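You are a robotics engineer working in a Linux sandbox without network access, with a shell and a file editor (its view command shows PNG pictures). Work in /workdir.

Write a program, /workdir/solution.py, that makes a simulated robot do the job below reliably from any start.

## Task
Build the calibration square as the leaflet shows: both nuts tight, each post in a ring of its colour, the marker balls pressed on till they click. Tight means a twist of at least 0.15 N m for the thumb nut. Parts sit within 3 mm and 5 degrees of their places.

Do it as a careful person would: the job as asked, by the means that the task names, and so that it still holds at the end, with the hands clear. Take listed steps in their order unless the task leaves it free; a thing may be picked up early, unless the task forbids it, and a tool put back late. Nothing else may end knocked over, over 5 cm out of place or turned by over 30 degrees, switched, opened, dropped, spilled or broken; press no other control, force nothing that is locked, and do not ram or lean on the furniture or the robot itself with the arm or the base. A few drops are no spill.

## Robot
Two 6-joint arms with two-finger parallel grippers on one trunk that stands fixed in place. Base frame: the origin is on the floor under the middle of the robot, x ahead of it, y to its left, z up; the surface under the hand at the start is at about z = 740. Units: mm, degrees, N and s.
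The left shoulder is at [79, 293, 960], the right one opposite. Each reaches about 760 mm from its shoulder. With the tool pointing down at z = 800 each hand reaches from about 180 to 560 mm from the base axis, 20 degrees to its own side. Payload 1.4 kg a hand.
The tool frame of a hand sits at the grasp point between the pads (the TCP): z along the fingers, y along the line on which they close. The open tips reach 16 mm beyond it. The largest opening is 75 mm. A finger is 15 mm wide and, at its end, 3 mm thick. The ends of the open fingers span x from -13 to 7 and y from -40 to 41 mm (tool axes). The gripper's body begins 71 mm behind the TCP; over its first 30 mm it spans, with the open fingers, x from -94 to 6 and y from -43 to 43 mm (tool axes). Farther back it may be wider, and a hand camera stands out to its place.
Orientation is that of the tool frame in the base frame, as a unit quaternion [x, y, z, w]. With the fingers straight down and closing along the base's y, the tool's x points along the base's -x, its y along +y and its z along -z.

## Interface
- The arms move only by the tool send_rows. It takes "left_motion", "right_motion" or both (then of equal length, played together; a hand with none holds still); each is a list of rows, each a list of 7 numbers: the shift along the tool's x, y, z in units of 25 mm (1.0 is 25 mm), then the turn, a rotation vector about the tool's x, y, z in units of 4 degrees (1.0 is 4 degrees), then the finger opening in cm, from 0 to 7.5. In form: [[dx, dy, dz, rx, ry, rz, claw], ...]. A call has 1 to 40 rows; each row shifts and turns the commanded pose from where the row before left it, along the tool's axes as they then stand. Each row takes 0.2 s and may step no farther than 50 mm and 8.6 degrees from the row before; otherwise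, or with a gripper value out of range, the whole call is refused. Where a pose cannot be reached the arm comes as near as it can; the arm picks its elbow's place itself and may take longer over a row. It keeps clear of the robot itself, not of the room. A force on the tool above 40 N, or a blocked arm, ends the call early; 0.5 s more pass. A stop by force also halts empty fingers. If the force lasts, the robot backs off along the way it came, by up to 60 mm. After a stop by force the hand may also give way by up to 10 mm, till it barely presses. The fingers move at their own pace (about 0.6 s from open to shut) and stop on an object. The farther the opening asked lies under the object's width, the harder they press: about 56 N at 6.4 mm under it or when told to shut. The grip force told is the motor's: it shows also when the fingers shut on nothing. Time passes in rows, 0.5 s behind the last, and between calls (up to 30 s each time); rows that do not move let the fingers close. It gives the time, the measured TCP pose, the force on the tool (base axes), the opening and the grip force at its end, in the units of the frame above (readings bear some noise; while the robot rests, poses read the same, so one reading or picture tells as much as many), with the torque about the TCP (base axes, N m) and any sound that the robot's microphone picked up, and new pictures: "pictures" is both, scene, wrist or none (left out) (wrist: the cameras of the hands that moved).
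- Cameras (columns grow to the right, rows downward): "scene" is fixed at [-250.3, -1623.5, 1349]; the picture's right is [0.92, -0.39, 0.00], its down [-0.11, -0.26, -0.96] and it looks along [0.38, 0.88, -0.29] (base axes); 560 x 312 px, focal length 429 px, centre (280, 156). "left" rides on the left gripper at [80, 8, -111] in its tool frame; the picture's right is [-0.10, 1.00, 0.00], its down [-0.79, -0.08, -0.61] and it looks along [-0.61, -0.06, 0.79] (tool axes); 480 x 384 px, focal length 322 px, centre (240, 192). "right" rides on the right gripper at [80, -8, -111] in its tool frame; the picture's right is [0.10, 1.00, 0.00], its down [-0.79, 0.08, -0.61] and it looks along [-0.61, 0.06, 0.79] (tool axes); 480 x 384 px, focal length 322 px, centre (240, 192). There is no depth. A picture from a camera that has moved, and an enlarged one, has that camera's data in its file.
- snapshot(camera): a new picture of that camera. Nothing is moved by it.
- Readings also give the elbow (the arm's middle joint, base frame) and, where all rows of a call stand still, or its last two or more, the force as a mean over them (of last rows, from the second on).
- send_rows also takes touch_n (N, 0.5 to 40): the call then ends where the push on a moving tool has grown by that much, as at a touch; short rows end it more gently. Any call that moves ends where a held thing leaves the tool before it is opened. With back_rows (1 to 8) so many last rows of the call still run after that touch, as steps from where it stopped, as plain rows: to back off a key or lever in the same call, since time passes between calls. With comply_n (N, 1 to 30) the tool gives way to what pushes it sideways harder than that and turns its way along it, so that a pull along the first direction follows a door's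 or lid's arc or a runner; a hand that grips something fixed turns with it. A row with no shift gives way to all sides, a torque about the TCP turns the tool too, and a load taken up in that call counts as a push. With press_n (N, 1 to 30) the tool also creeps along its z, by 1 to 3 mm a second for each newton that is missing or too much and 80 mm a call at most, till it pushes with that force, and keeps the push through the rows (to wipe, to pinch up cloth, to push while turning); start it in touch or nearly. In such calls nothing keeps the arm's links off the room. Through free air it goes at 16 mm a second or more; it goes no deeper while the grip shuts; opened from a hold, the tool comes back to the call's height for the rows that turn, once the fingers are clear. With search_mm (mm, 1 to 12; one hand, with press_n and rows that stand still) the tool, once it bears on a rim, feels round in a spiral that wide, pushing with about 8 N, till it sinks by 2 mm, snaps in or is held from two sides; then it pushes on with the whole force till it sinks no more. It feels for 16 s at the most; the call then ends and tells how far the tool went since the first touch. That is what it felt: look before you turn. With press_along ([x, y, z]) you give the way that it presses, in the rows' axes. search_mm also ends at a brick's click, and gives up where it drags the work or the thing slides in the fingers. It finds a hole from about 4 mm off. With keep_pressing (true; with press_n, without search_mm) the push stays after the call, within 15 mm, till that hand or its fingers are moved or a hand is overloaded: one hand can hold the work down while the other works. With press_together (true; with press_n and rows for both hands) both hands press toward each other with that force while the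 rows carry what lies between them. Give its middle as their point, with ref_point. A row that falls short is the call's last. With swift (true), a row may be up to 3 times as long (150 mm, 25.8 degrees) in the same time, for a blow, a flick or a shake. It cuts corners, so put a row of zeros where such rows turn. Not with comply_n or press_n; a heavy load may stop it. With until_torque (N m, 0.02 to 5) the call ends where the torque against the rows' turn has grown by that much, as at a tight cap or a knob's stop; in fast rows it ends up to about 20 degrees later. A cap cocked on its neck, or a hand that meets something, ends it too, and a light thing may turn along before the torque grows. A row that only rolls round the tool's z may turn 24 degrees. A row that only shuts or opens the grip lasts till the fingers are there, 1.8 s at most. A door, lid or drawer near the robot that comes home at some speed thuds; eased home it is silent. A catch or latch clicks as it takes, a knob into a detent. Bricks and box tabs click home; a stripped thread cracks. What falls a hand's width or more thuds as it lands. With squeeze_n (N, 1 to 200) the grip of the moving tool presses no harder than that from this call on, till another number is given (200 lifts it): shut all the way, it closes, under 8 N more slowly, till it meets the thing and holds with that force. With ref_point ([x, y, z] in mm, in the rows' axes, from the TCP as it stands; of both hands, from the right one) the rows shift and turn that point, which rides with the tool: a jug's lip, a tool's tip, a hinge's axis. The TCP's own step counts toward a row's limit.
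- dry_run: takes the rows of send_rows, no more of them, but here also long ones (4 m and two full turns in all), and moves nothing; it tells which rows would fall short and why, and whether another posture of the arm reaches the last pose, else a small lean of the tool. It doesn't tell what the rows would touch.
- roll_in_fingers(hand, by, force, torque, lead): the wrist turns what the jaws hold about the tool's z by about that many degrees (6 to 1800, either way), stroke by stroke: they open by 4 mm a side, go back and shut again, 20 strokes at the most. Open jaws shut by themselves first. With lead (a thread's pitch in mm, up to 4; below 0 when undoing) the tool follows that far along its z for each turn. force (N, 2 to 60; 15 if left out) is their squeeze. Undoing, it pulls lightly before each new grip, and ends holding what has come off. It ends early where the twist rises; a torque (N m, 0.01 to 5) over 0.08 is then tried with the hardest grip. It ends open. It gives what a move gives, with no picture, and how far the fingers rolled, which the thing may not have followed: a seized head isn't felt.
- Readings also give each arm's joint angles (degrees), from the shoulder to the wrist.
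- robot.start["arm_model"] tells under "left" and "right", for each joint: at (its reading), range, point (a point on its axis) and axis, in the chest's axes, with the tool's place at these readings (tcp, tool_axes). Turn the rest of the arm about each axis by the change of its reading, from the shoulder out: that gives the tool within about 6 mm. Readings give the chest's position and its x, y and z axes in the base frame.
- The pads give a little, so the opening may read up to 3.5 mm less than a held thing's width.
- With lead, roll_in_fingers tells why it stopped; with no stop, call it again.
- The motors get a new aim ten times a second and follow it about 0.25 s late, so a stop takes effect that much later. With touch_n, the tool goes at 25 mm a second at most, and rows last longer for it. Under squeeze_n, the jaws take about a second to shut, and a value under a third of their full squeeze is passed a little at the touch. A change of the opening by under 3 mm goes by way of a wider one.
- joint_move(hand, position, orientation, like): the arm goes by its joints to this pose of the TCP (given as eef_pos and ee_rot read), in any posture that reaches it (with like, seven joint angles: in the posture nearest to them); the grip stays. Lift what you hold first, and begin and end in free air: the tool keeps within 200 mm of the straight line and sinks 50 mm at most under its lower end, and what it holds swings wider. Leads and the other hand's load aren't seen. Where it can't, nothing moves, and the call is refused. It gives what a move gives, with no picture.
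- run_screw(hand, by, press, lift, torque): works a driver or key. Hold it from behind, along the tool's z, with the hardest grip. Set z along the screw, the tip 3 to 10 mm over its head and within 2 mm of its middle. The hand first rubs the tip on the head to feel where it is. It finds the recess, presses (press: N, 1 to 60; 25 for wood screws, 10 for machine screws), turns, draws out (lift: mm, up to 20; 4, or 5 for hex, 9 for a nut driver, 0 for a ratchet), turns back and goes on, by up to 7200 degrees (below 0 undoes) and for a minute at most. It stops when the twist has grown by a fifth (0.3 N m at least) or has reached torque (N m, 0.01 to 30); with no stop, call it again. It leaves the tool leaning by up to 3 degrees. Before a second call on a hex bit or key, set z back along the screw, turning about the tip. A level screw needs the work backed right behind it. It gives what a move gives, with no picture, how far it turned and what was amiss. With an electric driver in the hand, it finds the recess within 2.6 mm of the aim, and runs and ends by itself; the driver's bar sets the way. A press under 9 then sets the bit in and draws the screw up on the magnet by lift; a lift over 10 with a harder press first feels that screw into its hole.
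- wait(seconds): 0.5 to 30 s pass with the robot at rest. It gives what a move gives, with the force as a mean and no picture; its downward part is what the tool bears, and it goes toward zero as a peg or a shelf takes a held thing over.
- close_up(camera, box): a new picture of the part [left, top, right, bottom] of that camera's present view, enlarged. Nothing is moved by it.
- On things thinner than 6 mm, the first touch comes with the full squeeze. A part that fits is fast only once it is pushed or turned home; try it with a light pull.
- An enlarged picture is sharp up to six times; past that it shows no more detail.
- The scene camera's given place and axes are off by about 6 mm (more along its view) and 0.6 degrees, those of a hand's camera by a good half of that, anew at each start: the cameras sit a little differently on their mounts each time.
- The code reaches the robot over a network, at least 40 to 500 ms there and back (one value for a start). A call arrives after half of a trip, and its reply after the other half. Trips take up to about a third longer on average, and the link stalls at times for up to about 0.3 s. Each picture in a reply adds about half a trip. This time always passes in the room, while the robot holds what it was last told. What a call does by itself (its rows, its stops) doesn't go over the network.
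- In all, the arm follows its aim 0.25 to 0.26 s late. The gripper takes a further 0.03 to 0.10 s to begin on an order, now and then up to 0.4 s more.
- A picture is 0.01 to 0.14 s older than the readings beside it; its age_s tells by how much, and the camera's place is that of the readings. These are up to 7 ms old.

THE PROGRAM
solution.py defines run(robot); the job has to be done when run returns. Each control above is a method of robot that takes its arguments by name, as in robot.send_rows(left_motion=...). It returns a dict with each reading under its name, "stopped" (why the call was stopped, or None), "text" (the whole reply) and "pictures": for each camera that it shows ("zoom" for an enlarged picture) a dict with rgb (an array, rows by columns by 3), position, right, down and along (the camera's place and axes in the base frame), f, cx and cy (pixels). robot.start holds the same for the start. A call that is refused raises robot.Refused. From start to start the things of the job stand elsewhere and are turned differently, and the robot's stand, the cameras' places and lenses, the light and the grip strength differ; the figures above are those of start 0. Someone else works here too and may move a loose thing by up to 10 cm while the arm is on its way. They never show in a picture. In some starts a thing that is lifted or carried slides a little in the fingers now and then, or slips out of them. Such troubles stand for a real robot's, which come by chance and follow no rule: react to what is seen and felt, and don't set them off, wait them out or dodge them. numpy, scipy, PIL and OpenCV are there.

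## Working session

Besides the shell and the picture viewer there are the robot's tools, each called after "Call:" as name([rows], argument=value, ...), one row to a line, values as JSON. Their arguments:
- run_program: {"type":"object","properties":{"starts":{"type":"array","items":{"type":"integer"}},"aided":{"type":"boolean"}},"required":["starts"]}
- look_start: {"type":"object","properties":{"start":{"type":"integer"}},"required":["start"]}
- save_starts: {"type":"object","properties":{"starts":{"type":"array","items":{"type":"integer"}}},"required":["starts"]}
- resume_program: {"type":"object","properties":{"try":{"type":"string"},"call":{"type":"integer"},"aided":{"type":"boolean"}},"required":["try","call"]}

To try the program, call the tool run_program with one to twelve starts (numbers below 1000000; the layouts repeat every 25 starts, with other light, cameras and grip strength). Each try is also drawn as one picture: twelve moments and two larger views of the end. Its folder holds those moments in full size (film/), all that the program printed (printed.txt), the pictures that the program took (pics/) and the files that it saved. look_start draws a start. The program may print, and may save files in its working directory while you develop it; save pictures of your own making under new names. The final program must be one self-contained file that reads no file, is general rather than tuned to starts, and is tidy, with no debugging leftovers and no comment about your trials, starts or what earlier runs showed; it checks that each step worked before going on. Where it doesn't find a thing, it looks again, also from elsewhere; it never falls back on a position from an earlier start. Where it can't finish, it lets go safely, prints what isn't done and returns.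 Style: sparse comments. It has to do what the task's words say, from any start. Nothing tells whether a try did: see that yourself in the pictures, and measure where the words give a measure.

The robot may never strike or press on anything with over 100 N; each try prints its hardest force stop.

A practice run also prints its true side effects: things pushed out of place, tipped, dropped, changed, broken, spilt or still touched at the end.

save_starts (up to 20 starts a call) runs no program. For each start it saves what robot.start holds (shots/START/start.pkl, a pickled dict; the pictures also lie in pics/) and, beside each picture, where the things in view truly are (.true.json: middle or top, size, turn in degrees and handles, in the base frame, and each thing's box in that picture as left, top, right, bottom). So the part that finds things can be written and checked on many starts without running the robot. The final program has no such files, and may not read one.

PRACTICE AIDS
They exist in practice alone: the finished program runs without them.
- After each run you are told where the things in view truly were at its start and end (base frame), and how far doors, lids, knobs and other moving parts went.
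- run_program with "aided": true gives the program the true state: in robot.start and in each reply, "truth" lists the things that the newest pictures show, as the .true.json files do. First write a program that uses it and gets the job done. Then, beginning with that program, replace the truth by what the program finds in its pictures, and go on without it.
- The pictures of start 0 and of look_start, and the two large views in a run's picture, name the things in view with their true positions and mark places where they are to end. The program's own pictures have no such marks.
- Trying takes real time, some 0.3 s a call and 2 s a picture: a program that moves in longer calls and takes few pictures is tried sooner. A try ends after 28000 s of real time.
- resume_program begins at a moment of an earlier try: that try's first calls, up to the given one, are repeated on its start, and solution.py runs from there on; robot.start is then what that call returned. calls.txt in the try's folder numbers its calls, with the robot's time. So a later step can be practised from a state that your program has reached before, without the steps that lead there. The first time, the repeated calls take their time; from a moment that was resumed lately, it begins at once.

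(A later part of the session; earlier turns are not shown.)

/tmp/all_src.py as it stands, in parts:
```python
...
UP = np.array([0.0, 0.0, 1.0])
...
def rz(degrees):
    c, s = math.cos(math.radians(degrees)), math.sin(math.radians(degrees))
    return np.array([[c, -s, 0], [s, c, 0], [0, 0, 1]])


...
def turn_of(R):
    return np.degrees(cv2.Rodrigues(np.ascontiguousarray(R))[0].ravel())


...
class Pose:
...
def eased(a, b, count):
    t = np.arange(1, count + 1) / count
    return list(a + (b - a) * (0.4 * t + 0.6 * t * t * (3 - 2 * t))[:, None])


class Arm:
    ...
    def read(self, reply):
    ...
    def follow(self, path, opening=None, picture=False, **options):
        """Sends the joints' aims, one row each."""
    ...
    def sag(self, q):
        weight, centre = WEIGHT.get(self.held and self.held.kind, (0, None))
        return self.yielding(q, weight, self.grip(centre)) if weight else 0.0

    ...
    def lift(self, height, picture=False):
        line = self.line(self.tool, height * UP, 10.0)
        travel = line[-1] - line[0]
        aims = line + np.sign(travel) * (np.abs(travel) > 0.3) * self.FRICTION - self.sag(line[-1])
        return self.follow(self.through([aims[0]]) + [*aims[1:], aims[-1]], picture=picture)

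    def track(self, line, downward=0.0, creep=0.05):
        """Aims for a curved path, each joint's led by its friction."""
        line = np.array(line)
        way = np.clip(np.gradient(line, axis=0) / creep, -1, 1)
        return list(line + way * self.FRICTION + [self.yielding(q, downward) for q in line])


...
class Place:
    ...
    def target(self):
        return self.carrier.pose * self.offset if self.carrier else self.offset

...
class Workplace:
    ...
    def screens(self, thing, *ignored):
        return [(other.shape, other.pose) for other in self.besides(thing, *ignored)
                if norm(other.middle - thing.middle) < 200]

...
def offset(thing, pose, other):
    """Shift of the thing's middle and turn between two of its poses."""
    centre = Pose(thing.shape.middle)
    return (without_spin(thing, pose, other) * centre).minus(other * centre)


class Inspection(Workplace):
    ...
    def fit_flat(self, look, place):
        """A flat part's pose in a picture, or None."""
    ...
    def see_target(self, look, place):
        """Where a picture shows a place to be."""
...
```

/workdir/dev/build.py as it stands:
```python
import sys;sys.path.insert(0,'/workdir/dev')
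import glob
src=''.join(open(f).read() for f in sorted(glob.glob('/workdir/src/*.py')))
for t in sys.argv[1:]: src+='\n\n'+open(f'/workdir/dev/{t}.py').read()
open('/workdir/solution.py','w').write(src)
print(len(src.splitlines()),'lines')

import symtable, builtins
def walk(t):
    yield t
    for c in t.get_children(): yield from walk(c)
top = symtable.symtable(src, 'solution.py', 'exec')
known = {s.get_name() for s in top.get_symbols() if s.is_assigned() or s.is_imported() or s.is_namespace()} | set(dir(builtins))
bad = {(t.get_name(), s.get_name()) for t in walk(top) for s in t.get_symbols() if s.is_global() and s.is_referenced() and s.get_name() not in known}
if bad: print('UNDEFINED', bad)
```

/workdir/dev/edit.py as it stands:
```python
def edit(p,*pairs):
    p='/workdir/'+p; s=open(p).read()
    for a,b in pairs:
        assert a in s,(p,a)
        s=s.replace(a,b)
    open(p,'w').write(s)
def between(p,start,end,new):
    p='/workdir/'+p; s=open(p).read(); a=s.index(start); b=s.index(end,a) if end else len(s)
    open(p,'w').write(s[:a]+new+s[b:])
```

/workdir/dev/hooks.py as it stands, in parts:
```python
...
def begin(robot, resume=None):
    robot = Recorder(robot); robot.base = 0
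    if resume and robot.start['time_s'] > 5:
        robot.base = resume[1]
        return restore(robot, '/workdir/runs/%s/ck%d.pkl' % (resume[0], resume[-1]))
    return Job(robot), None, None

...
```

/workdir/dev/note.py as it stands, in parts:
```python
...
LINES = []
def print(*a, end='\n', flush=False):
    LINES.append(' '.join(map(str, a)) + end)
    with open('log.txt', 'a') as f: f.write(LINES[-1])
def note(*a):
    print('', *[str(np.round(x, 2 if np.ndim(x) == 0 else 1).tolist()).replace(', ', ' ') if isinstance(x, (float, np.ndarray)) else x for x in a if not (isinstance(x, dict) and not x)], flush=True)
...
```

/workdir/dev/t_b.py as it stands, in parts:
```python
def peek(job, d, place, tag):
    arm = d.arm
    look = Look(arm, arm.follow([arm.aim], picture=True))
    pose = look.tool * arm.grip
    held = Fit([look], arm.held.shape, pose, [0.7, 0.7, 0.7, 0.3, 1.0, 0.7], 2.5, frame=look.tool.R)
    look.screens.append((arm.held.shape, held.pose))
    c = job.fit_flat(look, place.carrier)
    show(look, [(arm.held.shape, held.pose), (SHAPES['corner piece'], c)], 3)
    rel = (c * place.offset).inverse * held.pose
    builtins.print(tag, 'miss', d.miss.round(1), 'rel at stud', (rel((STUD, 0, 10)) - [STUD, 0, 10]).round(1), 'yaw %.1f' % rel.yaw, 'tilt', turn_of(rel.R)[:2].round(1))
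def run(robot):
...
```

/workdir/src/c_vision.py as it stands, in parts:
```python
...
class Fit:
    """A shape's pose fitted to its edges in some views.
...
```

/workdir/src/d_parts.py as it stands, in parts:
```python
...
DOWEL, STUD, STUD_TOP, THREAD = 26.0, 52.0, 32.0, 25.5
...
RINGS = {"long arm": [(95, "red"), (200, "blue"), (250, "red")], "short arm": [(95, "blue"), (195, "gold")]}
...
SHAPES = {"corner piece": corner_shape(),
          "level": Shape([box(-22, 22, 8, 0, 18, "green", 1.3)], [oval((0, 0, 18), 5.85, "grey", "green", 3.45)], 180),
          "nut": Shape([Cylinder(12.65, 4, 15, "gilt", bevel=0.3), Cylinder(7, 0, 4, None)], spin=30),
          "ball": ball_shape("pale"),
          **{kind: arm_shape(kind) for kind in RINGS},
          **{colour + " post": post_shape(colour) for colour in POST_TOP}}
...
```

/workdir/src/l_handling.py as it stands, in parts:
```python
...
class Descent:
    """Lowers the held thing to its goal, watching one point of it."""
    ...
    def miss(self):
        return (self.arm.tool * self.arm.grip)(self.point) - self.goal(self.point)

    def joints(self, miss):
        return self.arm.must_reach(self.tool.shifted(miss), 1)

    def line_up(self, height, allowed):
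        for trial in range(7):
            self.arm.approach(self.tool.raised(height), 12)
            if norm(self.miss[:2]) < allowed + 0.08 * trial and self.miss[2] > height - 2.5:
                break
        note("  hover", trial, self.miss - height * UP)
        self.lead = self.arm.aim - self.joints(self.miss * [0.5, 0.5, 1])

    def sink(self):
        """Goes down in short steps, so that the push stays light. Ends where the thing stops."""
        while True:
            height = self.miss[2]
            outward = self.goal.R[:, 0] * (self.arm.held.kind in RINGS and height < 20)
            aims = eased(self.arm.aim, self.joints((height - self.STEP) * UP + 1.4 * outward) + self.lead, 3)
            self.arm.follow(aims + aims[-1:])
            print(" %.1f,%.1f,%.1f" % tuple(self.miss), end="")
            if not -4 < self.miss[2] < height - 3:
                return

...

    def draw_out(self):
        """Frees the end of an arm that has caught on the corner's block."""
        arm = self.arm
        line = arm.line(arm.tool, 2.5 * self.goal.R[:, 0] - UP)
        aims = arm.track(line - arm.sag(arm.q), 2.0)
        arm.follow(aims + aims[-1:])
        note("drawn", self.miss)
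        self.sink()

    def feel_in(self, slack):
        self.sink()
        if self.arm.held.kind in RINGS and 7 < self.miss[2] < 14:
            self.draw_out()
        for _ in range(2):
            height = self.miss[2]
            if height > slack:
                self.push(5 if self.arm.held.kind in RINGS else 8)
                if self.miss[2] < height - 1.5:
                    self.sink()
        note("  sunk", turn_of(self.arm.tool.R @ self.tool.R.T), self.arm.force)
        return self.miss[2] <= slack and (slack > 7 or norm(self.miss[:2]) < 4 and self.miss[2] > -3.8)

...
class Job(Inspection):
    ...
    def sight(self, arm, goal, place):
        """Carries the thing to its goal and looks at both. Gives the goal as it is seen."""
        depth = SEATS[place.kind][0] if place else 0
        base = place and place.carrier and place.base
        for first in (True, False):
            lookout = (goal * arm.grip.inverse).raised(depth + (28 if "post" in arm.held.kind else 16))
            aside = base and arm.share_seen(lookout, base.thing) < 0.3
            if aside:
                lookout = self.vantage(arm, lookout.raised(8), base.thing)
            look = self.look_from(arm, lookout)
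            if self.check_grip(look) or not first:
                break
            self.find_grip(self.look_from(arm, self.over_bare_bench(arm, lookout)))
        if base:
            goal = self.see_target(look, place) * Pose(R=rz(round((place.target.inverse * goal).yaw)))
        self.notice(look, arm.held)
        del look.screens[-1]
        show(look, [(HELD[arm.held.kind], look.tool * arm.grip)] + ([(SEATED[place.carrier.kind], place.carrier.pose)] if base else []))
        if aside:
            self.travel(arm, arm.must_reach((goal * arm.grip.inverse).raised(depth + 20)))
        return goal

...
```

```bash
cd /workdir; cat src/k_inspect.py src/d_parts.py src/i_planning.py
```

```text
# ---------------------------------------------------------------- looking at the square

def without_spin(thing, pose, before):
    """The pose, but for a round thing turned about its own axis as it was before."""
    return Pose(pose.p, swing(before.R[:, 2], pose.R[:, 2]) @ before.R) if thing.shape.spin <= 30 else pose


def offset(thing, pose, other):
    """Shift of the thing's middle and turn between two of its poses."""
    centre = Pose(thing.shape.middle)
    return (without_spin(thing, pose, other) * centre).minus(other * centre)


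class Inspection(Workplace):
    """Keeps track of the square and of what sits on it."""

    def move_along(self, place, change):
        for other in self.places:
            if other.thing and place.carries(other):
                other.thing.pose = (change * other.thing.pose).trued

    def fit_flat(self, look, place):
        """A flat part's pose in a picture, or None."""
        thing = place.thing
        for reach in (4, 10, 22):
            fit = Fit([look], thing.shape, thing.pose, [1.5 * reach, 1.5 * reach, 0.5, 0.1, 0.1, reach / 2], reach,
                      self.screens(thing, look.arm.held))
            if fit.support > 0.55 + reach / 200 and fit.count >= 30:
                note("flat", thing.kind, offset(thing, fit.pose, thing.pose), fit.support, fit.count)
                return fit.pose
        note("no flat", thing.kind, fit.support, fit.count)
        return None

    def keep_up(self, place, pose):
        """Moves the square to where one of its flat parts is seen. An arm turns by itself until its nut is tight."""
        change = Pose.flat(*pose.p[:2], pose.yaw) * place.pose.inverse
        if place.carrier and not any(other.tight for other in self.places if other.carrier is place):
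            pivot = place.pose(((DOWEL + STUD) / 2, 0, 0))
            shift = Pose(change(pivot) - pivot)
            self.move_along(place, shift.inverse * change)
            change = shift
        self.move_along(self.places[0], change)

    def see_target(self, look, place):
        """Where a picture shows a place to be."""
        base, post = place.base, place.carrier.thing
        seen = self.fit_flat(look, base)
        if seen is None:
            raise Lost(base.thing)
        self.keep_up(base, seen)
        error = seen * base.pose.inverse
        if place.carrier is base:
            return error * place.target
        fit = Fit([look], SEATED[post.kind], error * place.carrier.target, [0.7, 0.7, 0.3, 0.3, 0.3, 0.1], 3,
                  [(shape, error * pose) for shape, pose in self.screens(post, look.arm.held)])
        note("post", offset(post, fit.pose, error * post.pose), fit.support, fit.count)
        if fit.support < 0.4:
            raise Lost(post)
        return fit.pose * place.offset

    def anchored(self, looks, place):
        """The looks that show a flat part, each set true to that part."""
        kept = []
        for look in map(copy.copy, looks):
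            seen = self.fit_flat(look, place)
            if seen:
                if not kept:
                    self.keep_up(place, seen)
                error = place.pose * seen.inverse
                look.camera, look.screens = error * look.camera, [(shape, error * pose) for shape, pose in look.screens]
                kept.append(look)
        return kept

    def arm_sits(self, looks, place):
        offs = [place.target.inverse * pose for look in self.anchored(looks, place.carrier)
                for pose in [self.fit_flat(look, place)] if pose]
        if not offs:
            return False
        pivot = np.array([(DOWEL + STUD) / 2, 0, 0])
        shift, skew = np.median([off(pivot) - pivot for off in offs], 0), np.median([off.yaw for off in offs])
        note("skew", shift, np.array([off.yaw for off in offs]))
        self.move_along(place, place.target.turned(rz(skew), place.target(pivot)) * place.pose.inverse)
        return norm(shift[:2]) < 2.5 and abs(skew) < 4

    def sits(self, looks, place):
        """Whether a part is seen in its place."""
        thing = place.thing
        if thing.kind in RINGS:
            return self.arm_sits(looks, place)
        looks = [look for look in looks if look.inside(look.project(thing.middle))]
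        looks, target = self.anchored(looks, place.base), place.target
        if thing.kind == "nut":
            target = Pose(target.p * [1, 1, 0] + thing.pose.p[2] * UP)
        fit = Fit(looks, SEATED[thing.kind], target, [1, 1, 3, 2, 2, 2], 4, self.screens(thing))
        off = offset(thing, fit.pose, target)
        note("sits", thing.kind, off, fit.support, fit.count)
        if fit.support < 0.5 or norm(off[:2]) > 2.5 or abs(off[2]) > 2.5 or norm(off[3:]) > 5:
            return False
        thing.pose = target.raised(off[2] * (thing.kind == "nut"))
        return True

    def take_off(self, place):
        """Counts a part, and all that it carries, as loose again."""
        note("take off", place.kind)
        for other in self.places:
            if other.thing and place.carries(other):
                other.thing.doubtful, other.thing, other.tight = True, None, False

    def find_square(self):
        """Seeks the square by one of its arms. False if it has none yet."""
        for place in self.places[1:3]:
            if place.thing:
                found = self.seek(place.kind, place.thing.middle, [other.thing for other in self.places])
                self.move_along(self.places[0], found.pose * place.pose.inverse)
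                return True
        return False

    def confirm(self, place, seen):
        """Looks for a part in its place: in the pictures seen so far, then in new ones."""
        for count in (0, 2, 4):
            point = place.pose((STUD, 0, DECK)) if place.kind in RINGS else place.thing.middle
            seen += [(point, look) for look in self.views_of(point, count, 250 - 15 * count)]
            looks = [look for other, look in seen if norm(point - other) < 75][-max(count, 2):]
            if looks and (self.sits(looks, place) if place.carrier else self.anchored(looks, place)):
                place.thing.doubtful = False
                return True
        for look in looks: show(look, [(SEATED[p.kind], p.pose) for p in self.places if p.thing])
        return False

    def inspect(self, places):
        """Looks whether parts of the square sit in their places, and takes the others off the list."""
        seen = []
        for place in places:
            balls = [other for other in self.places if other.carrier is place and other.kind == "ball" and other.thing]
            if not place.thing or any(self.confirm(other, seen) for other in balls + [place]):
                if place.thing:
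                    place.thing.doubtful = False
                continue
            base = place.base if place.carrier else place
            if self.anchored([look for _, look in seen[-4:]], base) or not self.find_square() or not self.confirm(place, []):
                self.take_off(place)


# ---------------------------------------------------------------- the kit

DECK = 20.0
DOWEL, STUD, STUD_TOP, THREAD = 26.0, 52.0, 32.0, 25.5
SPIGOT, SOCKET, PIN = 10.0, 11.0, 7.0
RINGS = {"long arm": [(95, "red"), (200, "blue"), (250, "red")], "short arm": [(95, "blue"), (195, "gold")]}
POCKET, POCKET_DEPTH = {"long arm": 147.5, "short arm": 145.0}, 7.0
LENGTH = {"long arm": 270.0, "short arm": 215.0}
POST_TOP = {"red": 32.0, "blue": 50.0, "gold": 72.0}
WEIGHT = {"corner piece": (2.0, (15, 15, 7)), "long arm": (3.3, (155, 0, 10)), "short arm": (2.4, (126, 0, 10))}


def ring_marks(x, colour, ground):
    colour = colour.replace("gold", "gilt")
    return [oval((x, 0, DECK), 10.55, colour, ground), oval((x, 0, DECK), 5.0, "hole", colour)]


def corner_shape():
    solids = [box(-16, 16, 16, 0, DECK, None)]
    for yaw in (0, 90):
        solids.append(box(16, 72, 16, 0, 10, None, yaw=yaw))
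        solids += [Cylinder(3, 10, top, None, rz(yaw)[:2, 0] * x) for x, top in ((DOWEL, 18), (STUD, STUD_TOP))]
    tops = [strip(-15.8, 15.8, -15.8, 15.8, DECK, "steel", "any"), strip(15, 71.8, -15.8, 15.8, 10, "steel", "any"),
            strip(-15.8, 15.8, 15, 71.8, 10, "steel", "any")]
    return Shape(solids, tops + ring_marks(0, "gold", "steel"))


def arm_shape(kind):
    end, pocket = LENGTH[kind], POCKET[kind]
    marks = [mark for x, colour in RINGS[kind] for mark in ring_marks(x, colour, "dark")]
    marks += [strip(76, end - 4, y - 1.25, y + 1.25, DECK, "pale", "dark") for y in (-12.5, 12.5)]
    marks += [oval((x, 0, DECK), 3.55, "hole", "dark") for x in (DOWEL, STUD)]
    marks.append(strip(pocket - 22.7, pocket + 22.7, -8.7, 8.7, DECK, "hole", "dark"))
    return Shape([box(17, 73, 16, 10, DECK, "dark", 0.7), box(73, end, 16, 0, DECK, "dark", 0.7)], marks)


def post_shape(colour, body=Cylinder, prefix=""):
    top = POST_TOP[colour]
    return Shape([body(6.5, SPIGOT, top, prefix + colour, bevel=0.3), Cylinder(4, 0, SPIGOT, None),
                  Cylinder(2.5, top, top + PIN, None)], spin=0)


def ball_shape(colour):
    return Shape([Sphere(10.5, 17.5, colour), Cylinder(7, 0, 10, "dark", bevel=0.3)], spin=0)


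SHAPES = {"corner piece": corner_shape(),
          "level": Shape([box(-22, 22, 8, 0, 18, "green", 1.3)], [oval((0, 0, 18), 5.85, "grey", "green", 3.45)], 180),
          "nut": Shape([Cylinder(12.65, 4, 15, "gilt", bevel=0.3), Cylinder(7, 0, 4, None)], spin=30),
          "ball": ball_shape("pale"),
          **{kind: arm_shape(kind) for kind in RINGS},
          **{colour + " post": post_shape(colour) for colour in POST_TOP}}
SHADED = {**SHAPES, "ball": ball_shape("grey")}
HELD = {**SHADED, **{colour + " post": post_shape(colour, Rims, "shaded ") for colour in POST_TOP}}
SEATED = {**SHADED, **{colour + " post": Shape(post_shape(colour).solids + [Backdrop(11.2, SOCKET - 0.2, SOCKET, colour)], spin=0)
                       for colour in POST_TOP}}

# The ways a part can lie on the bench, upright first.
RESTS = {**{kind: [Pose()] for kind in SHAPES},
         "ball": [Pose(), Pose(10.5 * UP, ry(78)) * Pose(-17.5 * UP)],
         **{colour + " post": [Pose(), Pose(6.5 * UP, ry(90))] for colour in POST_TOP}}


# ---------------------------------------------------------------- choosing grasps and ways

# Point between the pads, turn of the closing line, width there, the point's place along the fingers, and a cost.
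GRASPS = {
    "corner piece": [(point, turn + flip, 32, 10, 0.0) for point, turn in (((27, 0, 9), 0), ((0, 27, 9), 90))
                     for flip in (0, 180)],
    **{kind: [((x, 0, 11), flip, 32, 8, (x - 100) / 70) for x in range(100, int(LENGTH[kind]), 27) for flip in (0, 180)]
       + [((x, 0, 15), flip, 32, 10, 2.0) for x in (30, 60) for flip in (0, 180)] for kind in RINGS},
    "nut": [((0, 0, 11), 0, 25.5, 10, 0.0)],
    "level": [((0, 0, 16), 0, 16, 11, 0.0)],
    "ball": [((0, 0, 17.5), 0, 21, 9, 0.0)],
    **{colour + " post": [((0, 0, z), 0, 13, 6, z / 100) for z in sorted({25, min(top - 7, 43)})]
       for colour, top in POST_TOP.items()}}
TIP_ENDS = np.array([(-4.5, 0, 16), (6, 0, 16)])
LEEWAY = 13


def variants(kind, pose):
    """The poses that look the same."""
    if SHAPES[kind].spin == 0 and pose.lean > 20:
        return [pose]
    return [pose * Pose(R=rz(a)) for a in range(0, 360, SHAPES[kind].spin or 15)]


def clearance(cloud, tool, opening, floor=TABLE):
    """How much room the hand has, beyond what its bulkier parts need anyway."""
    near = tool.local(cloud)
    near = near[(np.abs(near - [0, 0, -110]) < [130, 85, 160]).all(1)]
    solids = hand_shape(round(opening)).solids + WRIST_SHAPE.solids
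    return min(min(solid.distance(near).min(initial=40), tool(solid.corners)[:, 2].min() - floor + 6) - need
               for solid, need in zip(solids, (0, 1, 0, 1, 7, 9, 9)))


def clear_of_body(aim):
    """Whether the robot would let the hand be aimed there."""
    near = aim.local(ROBOT_BODY)
    return all(solid.distance(near).min() > 12 for solid in hand_shape(40).solids + WRIST_SHAPE.solids[:1])


def load_clearance(cloud, shape, pose):
    near = pose.local(cloud)
    near = near[((near > shape.corners.min(0) - 30) & (near < shape.corners.max(0) + 30)).all(1)]
    return min([solid.distance(near).min(initial=30) for solid in shape.solids]
               + [pose(shape.corners)[:, 2].min() - TABLE])


def strain(q):
    edge = np.minimum(q - LOWEST, HIGHEST - q)
    return 0.4 * ramp(-edge, -15, -3).sum() + ramp(-q[2], -45, -12) + 0.002 * abs(q[4]) + 0.001 * abs(q[5])


def stance(arm, poses, hold, opening, rise, cloud, floor):
    """The cost and the best of a part's equal poses for one hold."""
    options, best = [], (np.inf, None)
    for pose in poses:
        tool = pose * hold
        q = arm.joints_for(tool, margin=3)
        above = None if q is None else arm.joints_for(tool.raised(rise), margin=2)
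        if above is not None:
            failures = sum(norm(miss[:3]) < 25 and norm(miss[3:]) < 20 for miss in map(tool.minus, arm.failed_at))
            options.append(((strain(q) + strain(above)) / 2 + 0.7 * failures, pose))
    for cost, pose in sorted(options, key=lambda option: option[0]):
        if cost >= best[0]:
            break
        gap = clearance(cloud, pose * hold, opening, floor)
        if gap > 1.5 and cost + 0.3 * max(5 - gap, 0) < best[0]:
            best = cost + 0.3 * max(5 - gap, 0), pose
    return best


def glance(tool):
    """How far from straight down the hand's camera looks."""
    return angle_between(tool.R @ [-0.61, 0, 0.79], -UP)


def holds(kind, start, goal, floors):
    """Poses of the tool on the part that point downward at both ends, with width and cost."""
    lying = SHAPES[kind].spin == 0 and start.lean > 20
    for point, turn, width, bite, cost in GRASPS[kind]:
        for tilt, flip in itertools.product(range(-180, 180, 3), (0, 180) if lying else (0,)):
            hold = Pose(point, rz(turn + flip) @ ry(tilt) @ DOWN) * Pose((-0.75, 0, -bite))
            tools = [start * hold, goal * hold]
            leans = [180 - tool.lean for tool in tools]
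            if max(leans) > 55 or max(abs(tool.R[2, 1]) for tool in tools) > 0.15 or max(leans) < 29 and tilt % 12:
                continue
            back = max(0, *[(floor + 1.5 - tool(TIP_ENDS)[:, 2].min()) / -tool.R[2, 2]
                            for tool, floor in zip(tools, floors)])
            if bite + back < 15:
                yield hold * Pose((0, 0, -back)), width, cost + (sum(leans) / 70) ** 1.5 + ramp(glance(tools[1]), 65, 90)


class Move:
    def __init__(self, cost, arm, thing, start, goal, hold, width, rise):
        self.cost, self.arm, self.thing, self.start, self.goal = cost, arm, thing, start, goal
        self.hold, self.width, self.rise = hold, width, rise


def reach_cost(arm, points):
    """A rough cost of working at points."""
    r = norm(np.asarray(points)[..., :2] - arm.base[:2])
    return ramp(r, 440, 520) * 0.5 + ramp(r, 500, 530) * 0.3 + ramp(r, 520, 640) + 9 * (r > 660)


def carry_cost(arms, a, b):
    here, there = np.broadcast_arrays(*[np.stack([reach_cost(arm, p) for arm in arms], -1) for p in (a, b)])
    return np.minimum((here + there).min(-1), 1.6 + here.min(-1) + there.min(-1))


def route(arm, goal, cloud, opening):
    """Stops from the arm's aim to the joints goal that keep the hand and its load clear."""
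    def lifted(q, height, tuck):
        up = arm.joints_for(arm.tool_at(q).raised(height)) if height else q
        if up is None:
            up, tuck = q, max(tuck, height / 250)
        stops = [] if up is q else [up]
        return stops + [up + tuck * ([up[0], 5, 100, 75, 0, up[5]] - up)] if tuck else stops

    def gap_at(q):
        tool = arm.tool_at(q)
        load = load_clearance(cloud, arm.held.shape, tool * arm.grip) if arm.held else np.inf
        return min(clearance(cloud, tool, opening), load)

    start, best = arm.aim + arm.sag(arm.aim), (-np.inf, None)
    heights = np.array([arm.tool_at(q).p[2] for q in (start, goal)])
    ends = gap_at(start), gap_at(goal)
    for lift, tuck in ((None, 0), (0, 0), (20, 0), (45, 0), (20, 0.3), (75, 0), (60, 0.3), (60, 0.6), (90, 1)):
        rises = (0, 0) if lift is None else np.clip(min(heights.max(), heights.min() + 60) + lift - heights, 0, 100)
        stops = [start, *lifted(start, rises[0], tuck), *lifted(goal, rises[1], tuck)[::-1], goal]
        worst = np.inf
        for a, b in zip(stops, stops[1:]):
            for q in np.linspace(a, b, int(np.abs((b - a) * [1, 1, 1, 0.6, 0.5, 0.5]).max() / 2) + 2)[1:]:
                apart = [np.abs(q - end)[[0, 4, 5]].max() for end in (start, goal)]
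                need = min(12, *[max(gap, 0) - 0.5 + far for gap, far in zip(ends, apart)])
                worst = min(worst, gap_at(q) - need)
                if worst < min(best[0], 0):
                    break
        if worst >= 0:
            return stops[1:]
        best = max(best, (worst, stops[1:]), key=lambda option: option[0])
    if best[0] < -7:
        raise Trouble("no free way")
    return best[1]
```

```bash
cd /workdir; cat runs/037_start5/log.txt; python - <<'E'
import re
s=open('dev/t_b.py').read()
s=s.replace("    c = job.fit_flat(look, place.carrier)\n","    f = Fit([look], SHAPES['corner piece'], place.carrier.pose, [4, 4, 0.5, 0.1, 0.1, 2], 4, job.screens(place.carrier.thing, arm.held)); c = f.pose\n    other = [p for p in job.places[1:3] if p is not place and p.thing]\n    g = other and Fit([look], other[0].thing.shape, other[0].pose, [4, 4, 0.5, 0.1, 0.1, 2], 4, job.screens(other[0].thing, arm.held))\n")
s=s.replace("'tilt', turn_of(rel.R)[:2].round(1))","'tilt', turn_of(rel.R)[:2].round(1), 'sup %.2f %d' % (f.support, f.count), 'corner', offset(place.carrier.thing, c, place.carrier.pose)[[0, 1, 5]].round(1))")
open('dev/t_b.py','w').write(s)
E
python dev/build.py rec note hooks t_b; grep -n "short arm\|long arm" runs/036_start5/log.txt | head; sed -n 1,60p runs/036_start5/log.txt | cut -c1-220
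```

```text
 grip [0.4 -0.1 0.1 -0.1 0.1 -0.1] 0.9 443
 flat corner piece [0.6 -0.4 -0.4 0.0 -0.0 0.5] 0.96 170
[v1]   hover 6 [-1.6 1.2 -0.6]
 no flat corner piece 0.0 0
2354 lines
10:[v3][ck41 140s] MOVE long arm right place [552.7 -168.6 740.0] [291.7 -119.9 740.0] 0.64 12.0
19:[v6][ck61 188s] MOVE short arm left place [689.0 207.1 740.0] [290.7 -119.9 740.0] 0.84 12.0
83: TROUBLE: the short arm does not go in 
86:[v17][ck200 461s] MOVE short arm left place [299.3 27.0 740.0] [291.2 -120.5 740.0] 0.15 0.0
114: flat short arm [-0.7 0.7 0.3 0.0 -0.0 -0.2] 0.9 403
117: flat short arm [-0.2 -0.2 0.5 0.0 -0.0 -0.1] 0.91 488
123: flat long arm [-2.0 -0.3 -0.4 0.1 0.0 -0.8] 0.72 273
126: flat long arm [0.2 -0.8 0.7 -0.0 -0.0 0.0] 0.7 393
132: flat short arm [-1.1 1.6 0.0 -0.0 0.0 1.6] 0.89 320
133: flat short arm [-0.8 1.9 -0.1 -0.0 0.0 1.9] 0.81 311
 found 19
 site [290.0 -120.0 740.0] -60.0 (np.float64(14.675880984747167), np.int64(2469))
[ck28 83s] MOVE corner piece right place [281.7 -140.1 740.0] [290.0 -120.0 740.0] 0.03 0.0
[v1] seen [0.1 0.6 -0.2 0.0 0.0 -0.1] 0.96 309
 closed 31.7 [0.9 -0.5 0.6]
[ck33 126s] grip [-0.1 0.1 0.7 -0.1 0.1 0.1] 0.96 272
[v2]   hover 0 [0.1 -0.5 0.0]
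 0.4,-0.0,-0.2 0.7,0.2,-0.3   sunk [0.2 -0.2 -0.0] [-0.3 -0.5 2.3]
 left at [0.5 -0.1 -1.0 0.1 -0.1 -0.3] 0.95 307
[v3][ck41 140s] MOVE long arm right place [552.7 -168.6 740.0] [291.7 -119.9 740.0] 0.64 12.0
[v4] seen [-0.3 0.4 0.0 -0.0 -0.0 -0.1] 0.86 297
 closed 31.9 [1.1 0.3 0.0]
[ck46 155s] grip [-0.1 0.3 -0.4 0.0 0.2 0.1] 0.83 234
 flat corner piece [-1.0 0.1 -0.3 -0.0 -0.0 0.1] 0.97 278
[v5]   hover 2 [-0.5 -0.3 -1.3]
 -0.5,0.4,18.3 -0.5,-0.8,11.3 0.0,-1.1,9.0 drawn [-0.5 -0.4 8.9]
 0.5,-0.0,4.1 0.7,-1.0,1.9   sunk [-0.9 -0.5 0.3] [-2.2 0.2 1.0]
 left at [0.7 0.8 0.6 1.3 0.5 0.2] 0.8 277
[v6][ck61 188s] MOVE short arm left place [689.0 207.1 740.0] [290.7 -119.9 740.0] 0.84 12.0
[v7] seen [1.1 0.2 0.0 0.0 -0.0 -0.0] 0.96 435
 closed 31.9 [1.8 0.6 1.5]
[ck67 207s] grip [0.4 -0.1 0.1 -0.0 0.1 -0.1] 0.89 438
 flat corner piece [0.9 -0.2 -0.4 0.0 -0.0 0.5] 0.97 170
[v8]   hover 1 [-0.3 -0.1 0.4]
 0.0,0.9,20.2 -0.6,1.1,13.4 0.3,0.6,10.7 drawn [0.0 1.6 10.4]
 0.4,0.2,10.7  pushed 5 [0.3 1.2 10.1] [-0.9 0.3 3.3]
  pushed 5 [-0.2 1.0 10.1] [-0.8 1.9 1.7]
   sunk [-0.2 0.3 -0.3] [-0.8 1.9 1.7]
 grip [-0.0 0.0 -0.0 -0.1 -0.0 0.0] 0.9 443
 flat corner piece [-0.2 -0.1 -0.4 0.0 -0.0 -0.0] 0.95 166
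[v9]   hover 2 [0.0 0.1 -0.4]
 -0.7,1.5,16.5 0.3,1.3,11.3 0.4,1.2,11.0 drawn [-0.1 2.3 10.9]
 0.5,0.9,10.9  pushed 5 [0.2 1.9 10.3] [-1.4 1.8 2.5]
  pushed 5 [-0.5 1.5 10.4] [-0.7 -0.4 2.2]
   sunk [0.2 0.6 -0.4] [-0.7 -0.4 2.2]
 grip [-0.0 0.0 -0.0 -0.0 0.0 0.0] 0.89 438
 flat corner piece [-0.1 -0.4 -0.4 0.0 -0.0 0.1] 0.97 170
[v10]   hover 1 [-0.2 0.6 -0.0]
 1.2,-0.4,22.7  pushed 5 [0.4 -0.1 21.8] [-2.2 2.6 1.3]
  pushed 5 [0.3 -0.3 21.8] [-1.1 1.7 2.5]
   sunk [-0.0 -0.1 -0.2] [-1.1 1.7 2.5]
 grip [-0.0 0.0 -0.0 -0.0 -0.2 0.0] 0.9 443
 flat corner piece [0.1 0.3 -0.4 0.0 -0.0 -0.0] 0.96 170
[v11]   hover 4 [-0.5 0.3 -1.9]
 0.7,0.2,20.5 0.6,0.7,15.6 0.2,1.4,11.0 0.5,1.4,10.6 drawn [0.3 2.1 10.4]
 0.2,1.0,10.8  pushed 5 [0.4 1.8 9.9] [-0.6 0.4 2.0]
  pushed 5 [-0.0 1.7 9.5] [-0.9 -0.4 2.0]
   sunk [0.1 0.5 -0.1] [-0.9 -0.4 2.0]
 grip [-0.0 -0.0 -0.0 -0.0 -0.4 0.0] 0.9 442
 flat corner piece [0.1 -0.0 -0.3 0.0 -0.0 0.1] 0.95 162
[v12]   hover 1 [-0.4 -0.1 0.3]
 0.6,0.4,20.2 0.8,0.8,13.9 1.3,0.6,10.7 1.3,0.5,10.4 drawn [1.2 1.2 10.5]
 1.4,0.1,10.6  pushed 5 [1.4 1.0 10.3] [-1.9 1.0 1.9]
  pushed 5 [0.8 1.1 10.1] [-5.8 5.5 1.2]
   sunk [-0.3 0.7 0.3] [-5.8 5.5 1.2]
 grip [-0.0 0.0 0.0 -0.0 -0.0 0.0] 0.91 443
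 flat corner piece [0.0 0.1 -0.3 0.0 -0.0 0.1] 0.95 162
[v13]   hover 2 [0.4 0.4 -0.6]
 -0.2,0.8,19.4 0.5,1.5,12.1 0.3,1.1,10.4 drawn [0.4 1.8 10.4]
 -0.4,0.3,10.3  pushed 5 [-0.5 1.6 9.2] [-1.5 1.3 2.1]
```

Call:
resume_program(try="036_start5", call=67)

```text
start 5: the program ran to its end; ended at 359 s after 79 calls; force stops 0; side effects: square short is still touched; picture: runs/038_start5/film.png
truly, at the start (base frame, mm): corner piece middle [314.0, -174.0, 756.0], turned -93.0 degrees; long arm middle [561.0, -32.0, 750.0], turned 89.0 degrees; short arm middle [582.0, 191.0, 750.0], turned -176.0 degrees; spirit level middle [383.0, 25.0, 749.0], turned 34.0 degrees; spirit level middle [497.0, 109.0, 749.0], turned 77.0 degrees; tall gold post middle [550.0, -413.0, 786.0], turned -77.0 degrees; short red post middle [566.0, -543.0, 759.0], turned 169.0 degrees; medium blue post middle [516.0, -467.0, 775.0], turned -77.0 degrees; short red post middle [340.0, -550.0, 759.0], turned -157.0 degrees; medium blue post middle [539.0, -370.0, 775.0], turned -77.0 degrees; tall gold post middle [560.0, -457.0, 786.0], turned -77.0 degrees; thumb nut middle [407.0, 146.0, 747.0], turned -41.0 degrees; thumb nut middle [354.0, -31.0, 747.0], turned 120.0 degrees; marker ball middle [705.0, -360.0, 754.0], turned -13.0 degrees; marker ball middle [456.0, -472.0, 762.0], turned 180.0 degrees; marker ball middle [452.0, -131.0, 754.0], turned 120.0 degrees
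truly, at the end (base frame, mm): corner piece middle [335.0, -135.0, 756.0], turned -60.0 degrees; long arm middle [368.0, -250.0, 750.0], turned -60.0 degrees; short arm middle [396.0, -65.0, 782.0], turned 29.0 degrees; spirit level middle [383.0, 25.0, 749.0], turned 34.0 degrees; tall gold post middle [550.0, -413.0, 786.0], turned -77.0 degrees; short red post middle [566.0, -543.0, 759.0], turned 169.0 degrees; medium blue post middle [516.0, -467.0, 775.0], turned -77.0 degrees; short red post middle [340.0, -550.0, 759.0], turned -157.0 degrees; medium blue post middle [539.0, -370.0, 775.0], turned -77.0 degrees; tall gold post middle [560.0, -457.0, 786.0], turned -77.0 degrees; thumb nut middle [407.0, 146.0, 747.0], turned -41.0 degrees; thumb nut middle [354.0, -31.0, 747.0], turned 120.0 degrees; marker ball middle [705.0, -360.0, 754.0], turned -13.0 degrees; marker ball middle [456.0, -472.0, 762.0], turned 180.0 degrees; marker ball middle [452.0, -131.0, 754.0], turned 120.0 degrees; marker ball middle [654.0, -383.0, 754.0], turned 125.0 degrees
hover miss [-0.4  0.4 26.9] rel at stud [-0.1  0.5 26.7] yaw 0.1 tilt [-0.1  0.1] sup 0.00 0 corner [0. 0. 0.]
sunk miss [1.3 0.6 0.6] rel at stud [1.3 0.4 0.2] yaw 0.5 tilt [-0.2  0.2] sup 0.89 34 corner [ 0.2 -0.3 -0.2]
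hover miss [ 0.   0.1 26.7] rel at stud [ 0.1 -0.9 26.4] yaw -1.0 tilt [-0.   0.2] sup 0.00 0 corner [0. 0. 0.]
sunk miss [1.2 0.4 0.7] rel at stud [ 1.  -0.6  0.3] yaw -0.8 tilt [-0.   0.2] sup 0.83 29 corner [ 0.4 -0.4 -0.1]
hover miss [ 0.3 -0.  28.1] rel at stud [ 0.2 -1.1 27.7] yaw -1.0 tilt [-0.2 -0.2] sup 0.00 0 corner [0. 0. 0.]
sunk miss [ 0.4 -1.1 22.5] rel at stud [-0.3 -2.  22.2] yaw -1.0 tilt [-0.4  0.1] sup 0.00 0 corner [0. 0. 0.]
hover miss [ 0.1 -0.5 26.7] rel at stud [-0.2 -1.4 26.4] yaw -1.0 tilt [0. 0.] sup 0.00 0 corner [0. 0. 0.]
sunk miss [ 0.9  0.2 10.4] rel at stud [-0.1 -1.3 10.2] yaw -1.0 tilt [-0.1  0.9] sup 0.83 20 corner [0.9 0.5 0.2]
 side miss [0.1 1.8 6. ] rel at stud [ 2.1 -0.2  5.7] yaw -0.7 tilt [-0.2  1. ] sup 0.57 24 corner [-1.3  0.2  0.1]
hover miss [-0.1  0.7 25.5] rel at stud [ 0.3 -0.3 25.2] yaw -1.1 tilt [-0.   0.2] sup 0.00 0 corner [0. 0. 0.]
sunk miss [ 1.2  0.3 10.6] rel at stud [ 1.2 -1.4 10.3] yaw -1.3 tilt [-0.   0.2] sup 0.71 22 corner [0.1 0.1 0.2]
 side miss [ 1.4  0.5 11.4] rel at stud [ 2.3 -1.6 11. ] yaw -1.2 tilt [-0.4  0.4] sup 0.63 17 corner [-0.8 -0.   0.2]
 side miss [-0.6 -0.6  7.3] rel at stud [ 1.8 -1.7  7. ] yaw -1.6 tilt [1.  0.8] sup 0.76 26 corner [-2.2 -0.9  0.5]
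 side miss [-0.1  1.6  3.5] rel at stud [ 4.3 -0.9  3.1] yaw -1.5 tilt [0.2 0.7] sup 0.75 30 corner [-3.4 -0.8  0.5]
```

```bash
cd /workdir/dev; python - <<'E'
from edit import *
edit('src/l_handling.py',
('''            outward = self.goal.R[:, 0] * (self.arm.held.kind in RINGS and height < 20)
            aims = eased(self.arm.aim, self.joints((height - self.STEP) * UP + 1.4 * outward) + self.lead, 3)
''','''            outward = self.goal.R[:, 0] * (self.arm.held.kind in RINGS and 8 < height < 20.5)
            aims = eased(self.arm.aim, self.joints((height - self.STEP) * UP + 3.5 * outward) + self.lead, 3)
'''))
between('src/l_handling.py','    def draw_out(self):','    def feel_in(','''    def wiggle(self):
        """Frees an arm that is on its stud but has caught on the corner's block or dowel."""
        arm = self.arm
        for way in ((6, 0, 0), (3, 5, 0), (3, -5, 0), (-3, 0, 0)):
            line = arm.line(arm.tool, self.goal.R @ way - self.miss * [1, 1, 0], 2.0)
            aims = arm.track(line - arm.sag(arm.q), 1.0, 0.02)
            arm.follow(aims + aims[-1:])
            note("wiggled", self.goal.R.T @ self.miss)
            if self.miss[2] < 7.5:
                break
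        self.sink()

''')
edit('src/l_handling.py',('self.draw_out()','self.wiggle()'))
E
cat edit.py; grep -n "def wiggle" -A16 ../src/l_handling.py
cat > t_b.py <<'E'
def run(robot):
    job, move, place = begin(robot, RESUME)
    arm = move.arm
    try:
        for trial in range(8):
            goal = job.sight(arm, move.goal, place)
            d = Descent(arm, goal, (STUD, 0, 10))
            d.line_up(25.5, 0.5)
            k = len(LINES)
            ok = d.feel_in(3)
            builtins.print(ok, ''.join(LINES[k:]).replace('\n', '')[:260])
            arm.lift(42 - d.miss[2])
    except Exception: builtins.print(traceback.format_exc()[-700:])
RESUME = ('036_start5', 67)
E
cd ..; python dev/build.py rec note hooks t_b
```

```text
def edit(p,*pairs):
    p='/workdir/'+p; s=open(p).read()
    for a,b in pairs:
        assert a in s,(p,a)
        s=s.replace(a,b)
    open(p,'w').write(s)
def between(p,start,end,new):
    p='/workdir/'+p; s=open(p).read(); a=s.index(start); b=s.index(end,a) if end else len(s)
    open(p,'w').write(s[:a]+new+s[b:])
46:    def wiggle(self):
47-        """Frees an arm that is on its stud but has caught on the corner's block or dowel."""
48-        arm = self.arm
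49-        for way in ((6, 0, 0), (3, 5, 0), (3, -5, 0), (-3, 0, 0)):
50-            line = arm.line(arm.tool, self.goal.R @ way - self.miss * [1, 1, 0], 2.0)
51-            aims = arm.track(line - arm.sag(arm.q), 1.0, 0.02)
52-            arm.follow(aims + aims[-1:])
53-            note("wiggled", self.goal.R.T @ self.miss)
54-            if self.miss[2] < 7.5:
55-                break
56-        self.sink()
57-
58-    def feel_in(self, slack):
59-        self.sink()
60-        if self.arm.held.kind in RINGS and 7 < self.miss[2] < 14:
61-            self.wiggle()
62-        for _ in range(2):
2338 lines
```

Call:
resume_program(try="036_start5", call=67)

```text
start 5: the program ran to its end; ended at 426 s after 105 calls; force stops 0; side effects: square short is still touched; picture: runs/039_start5/film.png
truly, at the start (base frame, mm): corner piece middle [314.0, -174.0, 756.0], turned -93.0 degrees; long arm middle [561.0, -32.0, 750.0], turned 89.0 degrees; short arm middle [582.0, 191.0, 750.0], turned -176.0 degrees; spirit level middle [383.0, 25.0, 749.0], turned 34.0 degrees; spirit level middle [497.0, 109.0, 749.0], turned 77.0 degrees; tall gold post middle [550.0, -413.0, 786.0], turned -77.0 degrees; short red post middle [566.0, -543.0, 759.0], turned 169.0 degrees; medium blue post middle [516.0, -467.0, 775.0], turned -77.0 degrees; short red post middle [340.0, -550.0, 759.0], turned -157.0 degrees; medium blue post middle [539.0, -370.0, 775.0], turned -77.0 degrees; tall gold post middle [560.0, -457.0, 786.0], turned -77.0 degrees; thumb nut middle [407.0, 146.0, 747.0], turned -41.0 degrees; thumb nut middle [354.0, -31.0, 747.0], turned 120.0 degrees; marker ball middle [705.0, -360.0, 754.0], turned -13.0 degrees; marker ball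 middle [456.0, -472.0, 762.0], turned 180.0 degrees; marker ball middle [452.0, -131.0, 754.0], turned 120.0 degrees
truly, at the end (base frame, mm): corner piece middle [335.0, -135.0, 756.0], turned -60.0 degrees; long arm middle [368.0, -250.0, 750.0], turned -60.0 degrees; short arm middle [397.0, -66.0, 784.0], turned 29.0 degrees; tall gold post middle [550.0, -413.0, 786.0], turned -77.0 degrees; short red post middle [566.0, -543.0, 759.0], turned 169.0 degrees; medium blue post middle [516.0, -467.0, 775.0], turned -77.0 degrees; short red post middle [340.0, -550.0, 759.0], turned -157.0 degrees; medium blue post middle [539.0, -370.0, 775.0], turned -77.0 degrees; tall gold post middle [560.0, -457.0, 786.0], turned -77.0 degrees; thumb nut middle [407.0, 146.0, 747.0], turned -41.0 degrees; thumb nut middle [354.0, -31.0, 747.0], turned 120.0 degrees; marker ball middle [705.0, -360.0, 754.0], turned -13.0 degrees; marker ball middle [456.0, -472.0, 762.0], turned 180.0 degrees; marker ball middle [452.0, -131.0, 754.0], turned 120.0 degrees; marker ball middle [654.0, -383.0, 754.0], turned 125.0 degrees; marker ball middle [286.0, -355.0, 754.0], turned -178.0 degrees
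True  0.1,0.5,18.8 1.4,1.4,13.6 1.7,1.3,10.7 wiggled [2.6 0.7 10.9] wiggled [2.0 0.7 11.4] wiggled [1.0 -0.6 7.9] wiggled [0.3 -0.2 5.4] 3.1,0.9,1.2 3.2,1.0,0.9   sunk [0.0 0.3 0.5] [4.3 -5.2 1.8]
True  0.7,0.3,20.1 1.1,2.2,13.5 1.3,1.8,10.8 wiggled [2.4 1.9 10.6] wiggled [2.1 1.3 11.4] wiggled [0.5 0.5 8.5] wiggled [-0.1 0.4 5.6] 2.5,1.8,1.6 2.2,1.5,1.2   sunk [0.1 0.4 0.2] [1.5 -1.9 3.2]
False  0.0,0.2,22.5  pushed 5 [1.2 2.8 12.3] [3.2 -5.3 -1.6] 1.6,1.7,10.6  pushed 5 [1.7 1.5 10.0] [3.5 -3.3 3.1]   sunk [0.0 0.2 -0.1] [3.5 -3.3 3.1]
False  0.8,-0.9,22.8  pushed 5 [0.8 -0.4 21.8] [0.5 -0.2 1.7]  pushed 5 [0.2 -0.4 21.8] [-0.8 1.4 3.2]   sunk [0.1 -0.2 0.1] [-0.8 1.4 3.2]
False  1.2,-0.7,22.8  pushed 5 [1.1 -0.1 21.9] [-0.8 0.0 2.9]  pushed 5 [0.1 -0.0 21.7] [-3.9 4.2 1.7]   sunk [0.1 -0.2 0.3] [-3.9 4.2 1.7]
False  0.2,-0.5,22.6 0.1,-0.6,22.5  pushed 5 [-0.8 -0.9 22.2] [1.6 -1.8 2.3]  pushed 5 [-1.1 -0.9 22.1] [1.3 0.3 3.6]   sunk [-0.3 0.2 -0.2] [1.3 0.3 3.6]
False  -1.0,1.4,22.7  pushed 5 [-0.7 1.7 22.1] [2.5 -2.6 1.0]  pushed 5 [-1.7 1.3 21.9] [-2.7 2.2 2.2]   sunk [0.5 0.2 -0.1] [-2.7 2.2 2.2]
False  0.9,-0.7,22.6  pushed 5 [0.6 2.0 11.0] [1.0 -1.7 0.2] 1.2,1.3,10.8  pushed 5 [0.5 1.7 9.8] [-2.7 3.1 2.3]   sunk [0.0 0.0 -0.3] [-2.7 3.1 2.3]
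```

```bash
cd /workdir/dev; python - <<'E'
from edit import *
edit('src/l_handling.py',
('''            goal = self.see_target(look, place) * Pose(R=rz(round((place.target.inverse * goal).yaw)))
''','''            spin = 15 * round((place.target.inverse * goal).yaw / 15)
            goal = self.see_target(look, place) * Pose(R=rz(spin))
'''),
('''            outward = self.goal.R[:, 0] * (self.arm.held.kind in RINGS and 8 < height < 20.5)
            aims = eased(self.arm.aim, self.joints((height - self.STEP) * UP + 3.5 * outward) + self.lead, 3)
''','''            aims = eased(self.arm.aim, self.joints((height - self.STEP) * UP) + self.lead, 3)
'''),
('((6, 0, 0), (3, 5, 0), (3, -5, 0), (-3, 0, 0))','((1, 5, 0), (1, -5, 0), (5, 0, 0), (-4, 0, 0))'))
E
cd ..; python dev/build.py rec note hooks t_b
```

```text
2338 lines
```

Call:
resume_program(try="036_start5", call=67)

```text
start 5: the program ran to its end; ended at 431 s after 111 calls; force stops 0; side effects: square short is still touched; picture: runs/040_start5/film.png
truly, at the start (base frame, mm): corner piece middle [314.0, -174.0, 756.0], turned -93.0 degrees; long arm middle [561.0, -32.0, 750.0], turned 89.0 degrees; short arm middle [582.0, 191.0, 750.0], turned -176.0 degrees; spirit level middle [383.0, 25.0, 749.0], turned 34.0 degrees; spirit level middle [497.0, 109.0, 749.0], turned 77.0 degrees; tall gold post middle [550.0, -413.0, 786.0], turned -77.0 degrees; short red post middle [566.0, -543.0, 759.0], turned 169.0 degrees; medium blue post middle [516.0, -467.0, 775.0], turned -77.0 degrees; short red post middle [340.0, -550.0, 759.0], turned -157.0 degrees; medium blue post middle [539.0, -370.0, 775.0], turned -77.0 degrees; tall gold post middle [560.0, -457.0, 786.0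], turned -77.0 degrees; thumb nut middle [407.0, 146.0, 747.0], turned -41.0 degrees; thumb nut middle [354.0, -31.0, 747.0], turned 120.0 degrees; marker ball middle [705.0, -360.0, 754.0], turned -13.0 degrees; marker ball middle [456.0, -472.0, 762.0], turned 180.0 degrees; marker ball middle [452.0, -131.0, 754.0], turned 120.0 degrees
truly, at the end (base frame, mm): corner piece middle [335.0, -135.0, 756.0], turned -60.0 degrees; long arm middle [368.0, -250.0, 750.0], turned -60.0 degrees; short arm middle [396.0, -65.0, 784.0], turned 30.0 degrees; tall gold post middle [550.0, -413.0, 786.0], turned -77.0 degrees; short red post middle [566.0, -543.0, 759.0], turned 169.0 degrees; medium blue post middle [516.0, -467.0, 775.0], turned -77.0 degrees; short red post middle [340.0, -550.0, 759.0], turned -157.0 degrees; medium blue post middle [539.0, -370.0, 775.0], turned -77.0 degrees; tall gold post middle [560.0, -457.0, 786.0], turned -77.0 degrees; thumb nut middle [407.0, 146.0, 747.0], turned -41.0 degrees; thumb nut middle [354.0, -31.0, 747.0], turned 120.0 degrees; marker ball middle [705.0, -360.0, 754.0], turned -13.0 degrees; marker ball middle [456.0, -472.0, 762.0], turned 180.0 degrees; marker ball middle [452.0, -131.0, 754.0], turned 120.0 degrees; marker ball middle [654.0, -383.0, 754.0], turned 125.0 degrees; marker ball middle [286.0, -355.0, 754.0], turned -178.0 degrees
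False  -0.2,-0.5,22.6 -0.3,-0.8,22.4  pushed 5 [-0.5 0.0 21.6] [-0.8 1.9 1.5]  pushed 5 [-0.9 -0.2 21.5] [-0.9 1.2 2.0]   sunk [-0.6 0.6 0.1] [-0.9 1.2 2.0]
True  1.2,-0.2,19.7 1.2,-0.4,14.2 1.2,-0.0,9.0 0.9,0.2,3.5 0.5,0.3,0.9   sunk [-0.1 -0.1 0.2] [0.1 -0.4 -0.3]
True  0.2,0.3,19.7 0.3,0.0,13.9 0.7,-0.3,7.9 0.4,0.3,1.2 0.3,0.2,0.5   sunk [-0.1 0.1 0.1] [-2.0 2.2 1.9]
True  -0.1,0.0,21.0 0.9,-0.4,16.6 0.6,-0.0,11.7 0.6,0.1,6.2 1.2,0.0,1.9 1.0,-0.2,0.8   sunk [-0.4 -0.0 0.1] [-1.0 -0.4 0.7]
True  0.6,0.3,20.4 0.8,0.3,13.8 1.2,-0.5,10.6 1.1,-0.6,10.5 wiggled [1.2 1.1 10.0] wiggled [-0.8 -0.5 6.6] 1.2,-0.3,1.0 1.1,-0.1,0.7   sunk [-0.4 0.1 0.1] [1.8 -1.5 2.1]
True  0.9,-0.1,20.2 0.5,0.4,13.4 1.0,0.3,6.9 0.7,0.3,1.1 0.3,-0.2,0.6   sunk [-0.1 -0.3 -0.3] [-0.5 1.1 1.5]
True  0.5,-0.3,19.1 0.4,-0.3,13.5 0.5,-0.3,10.7 wiggled [0.6 0.4 11.9] wiggled [-1.0 -0.0 11.0] wiggled [2.3 0.9 10.9] wiggled [0.1 0.1 9.3] 1.1,2.4,2.4 2.3,1.8,1.6   sunk [-0.2 0.4 0.4] [-2.3 2.2 1.2]
True  1.0,-0.2,20.5 1.2,-0.4,15.0 0.9,-0.9,10.7 0.8,-0.9,10.3 wiggled [1.1 -0.4 11.8] wiggled [-1.4 -1.1 11.1] wiggled [2.7 0.2 10.8] wiggled [0.3 -0.1 7.4] 1.6,1.5,1.4 2.8,1.3,0.8   sunk [-0.4 0.0 0.6] [-4.0 4.1 1.0]
```

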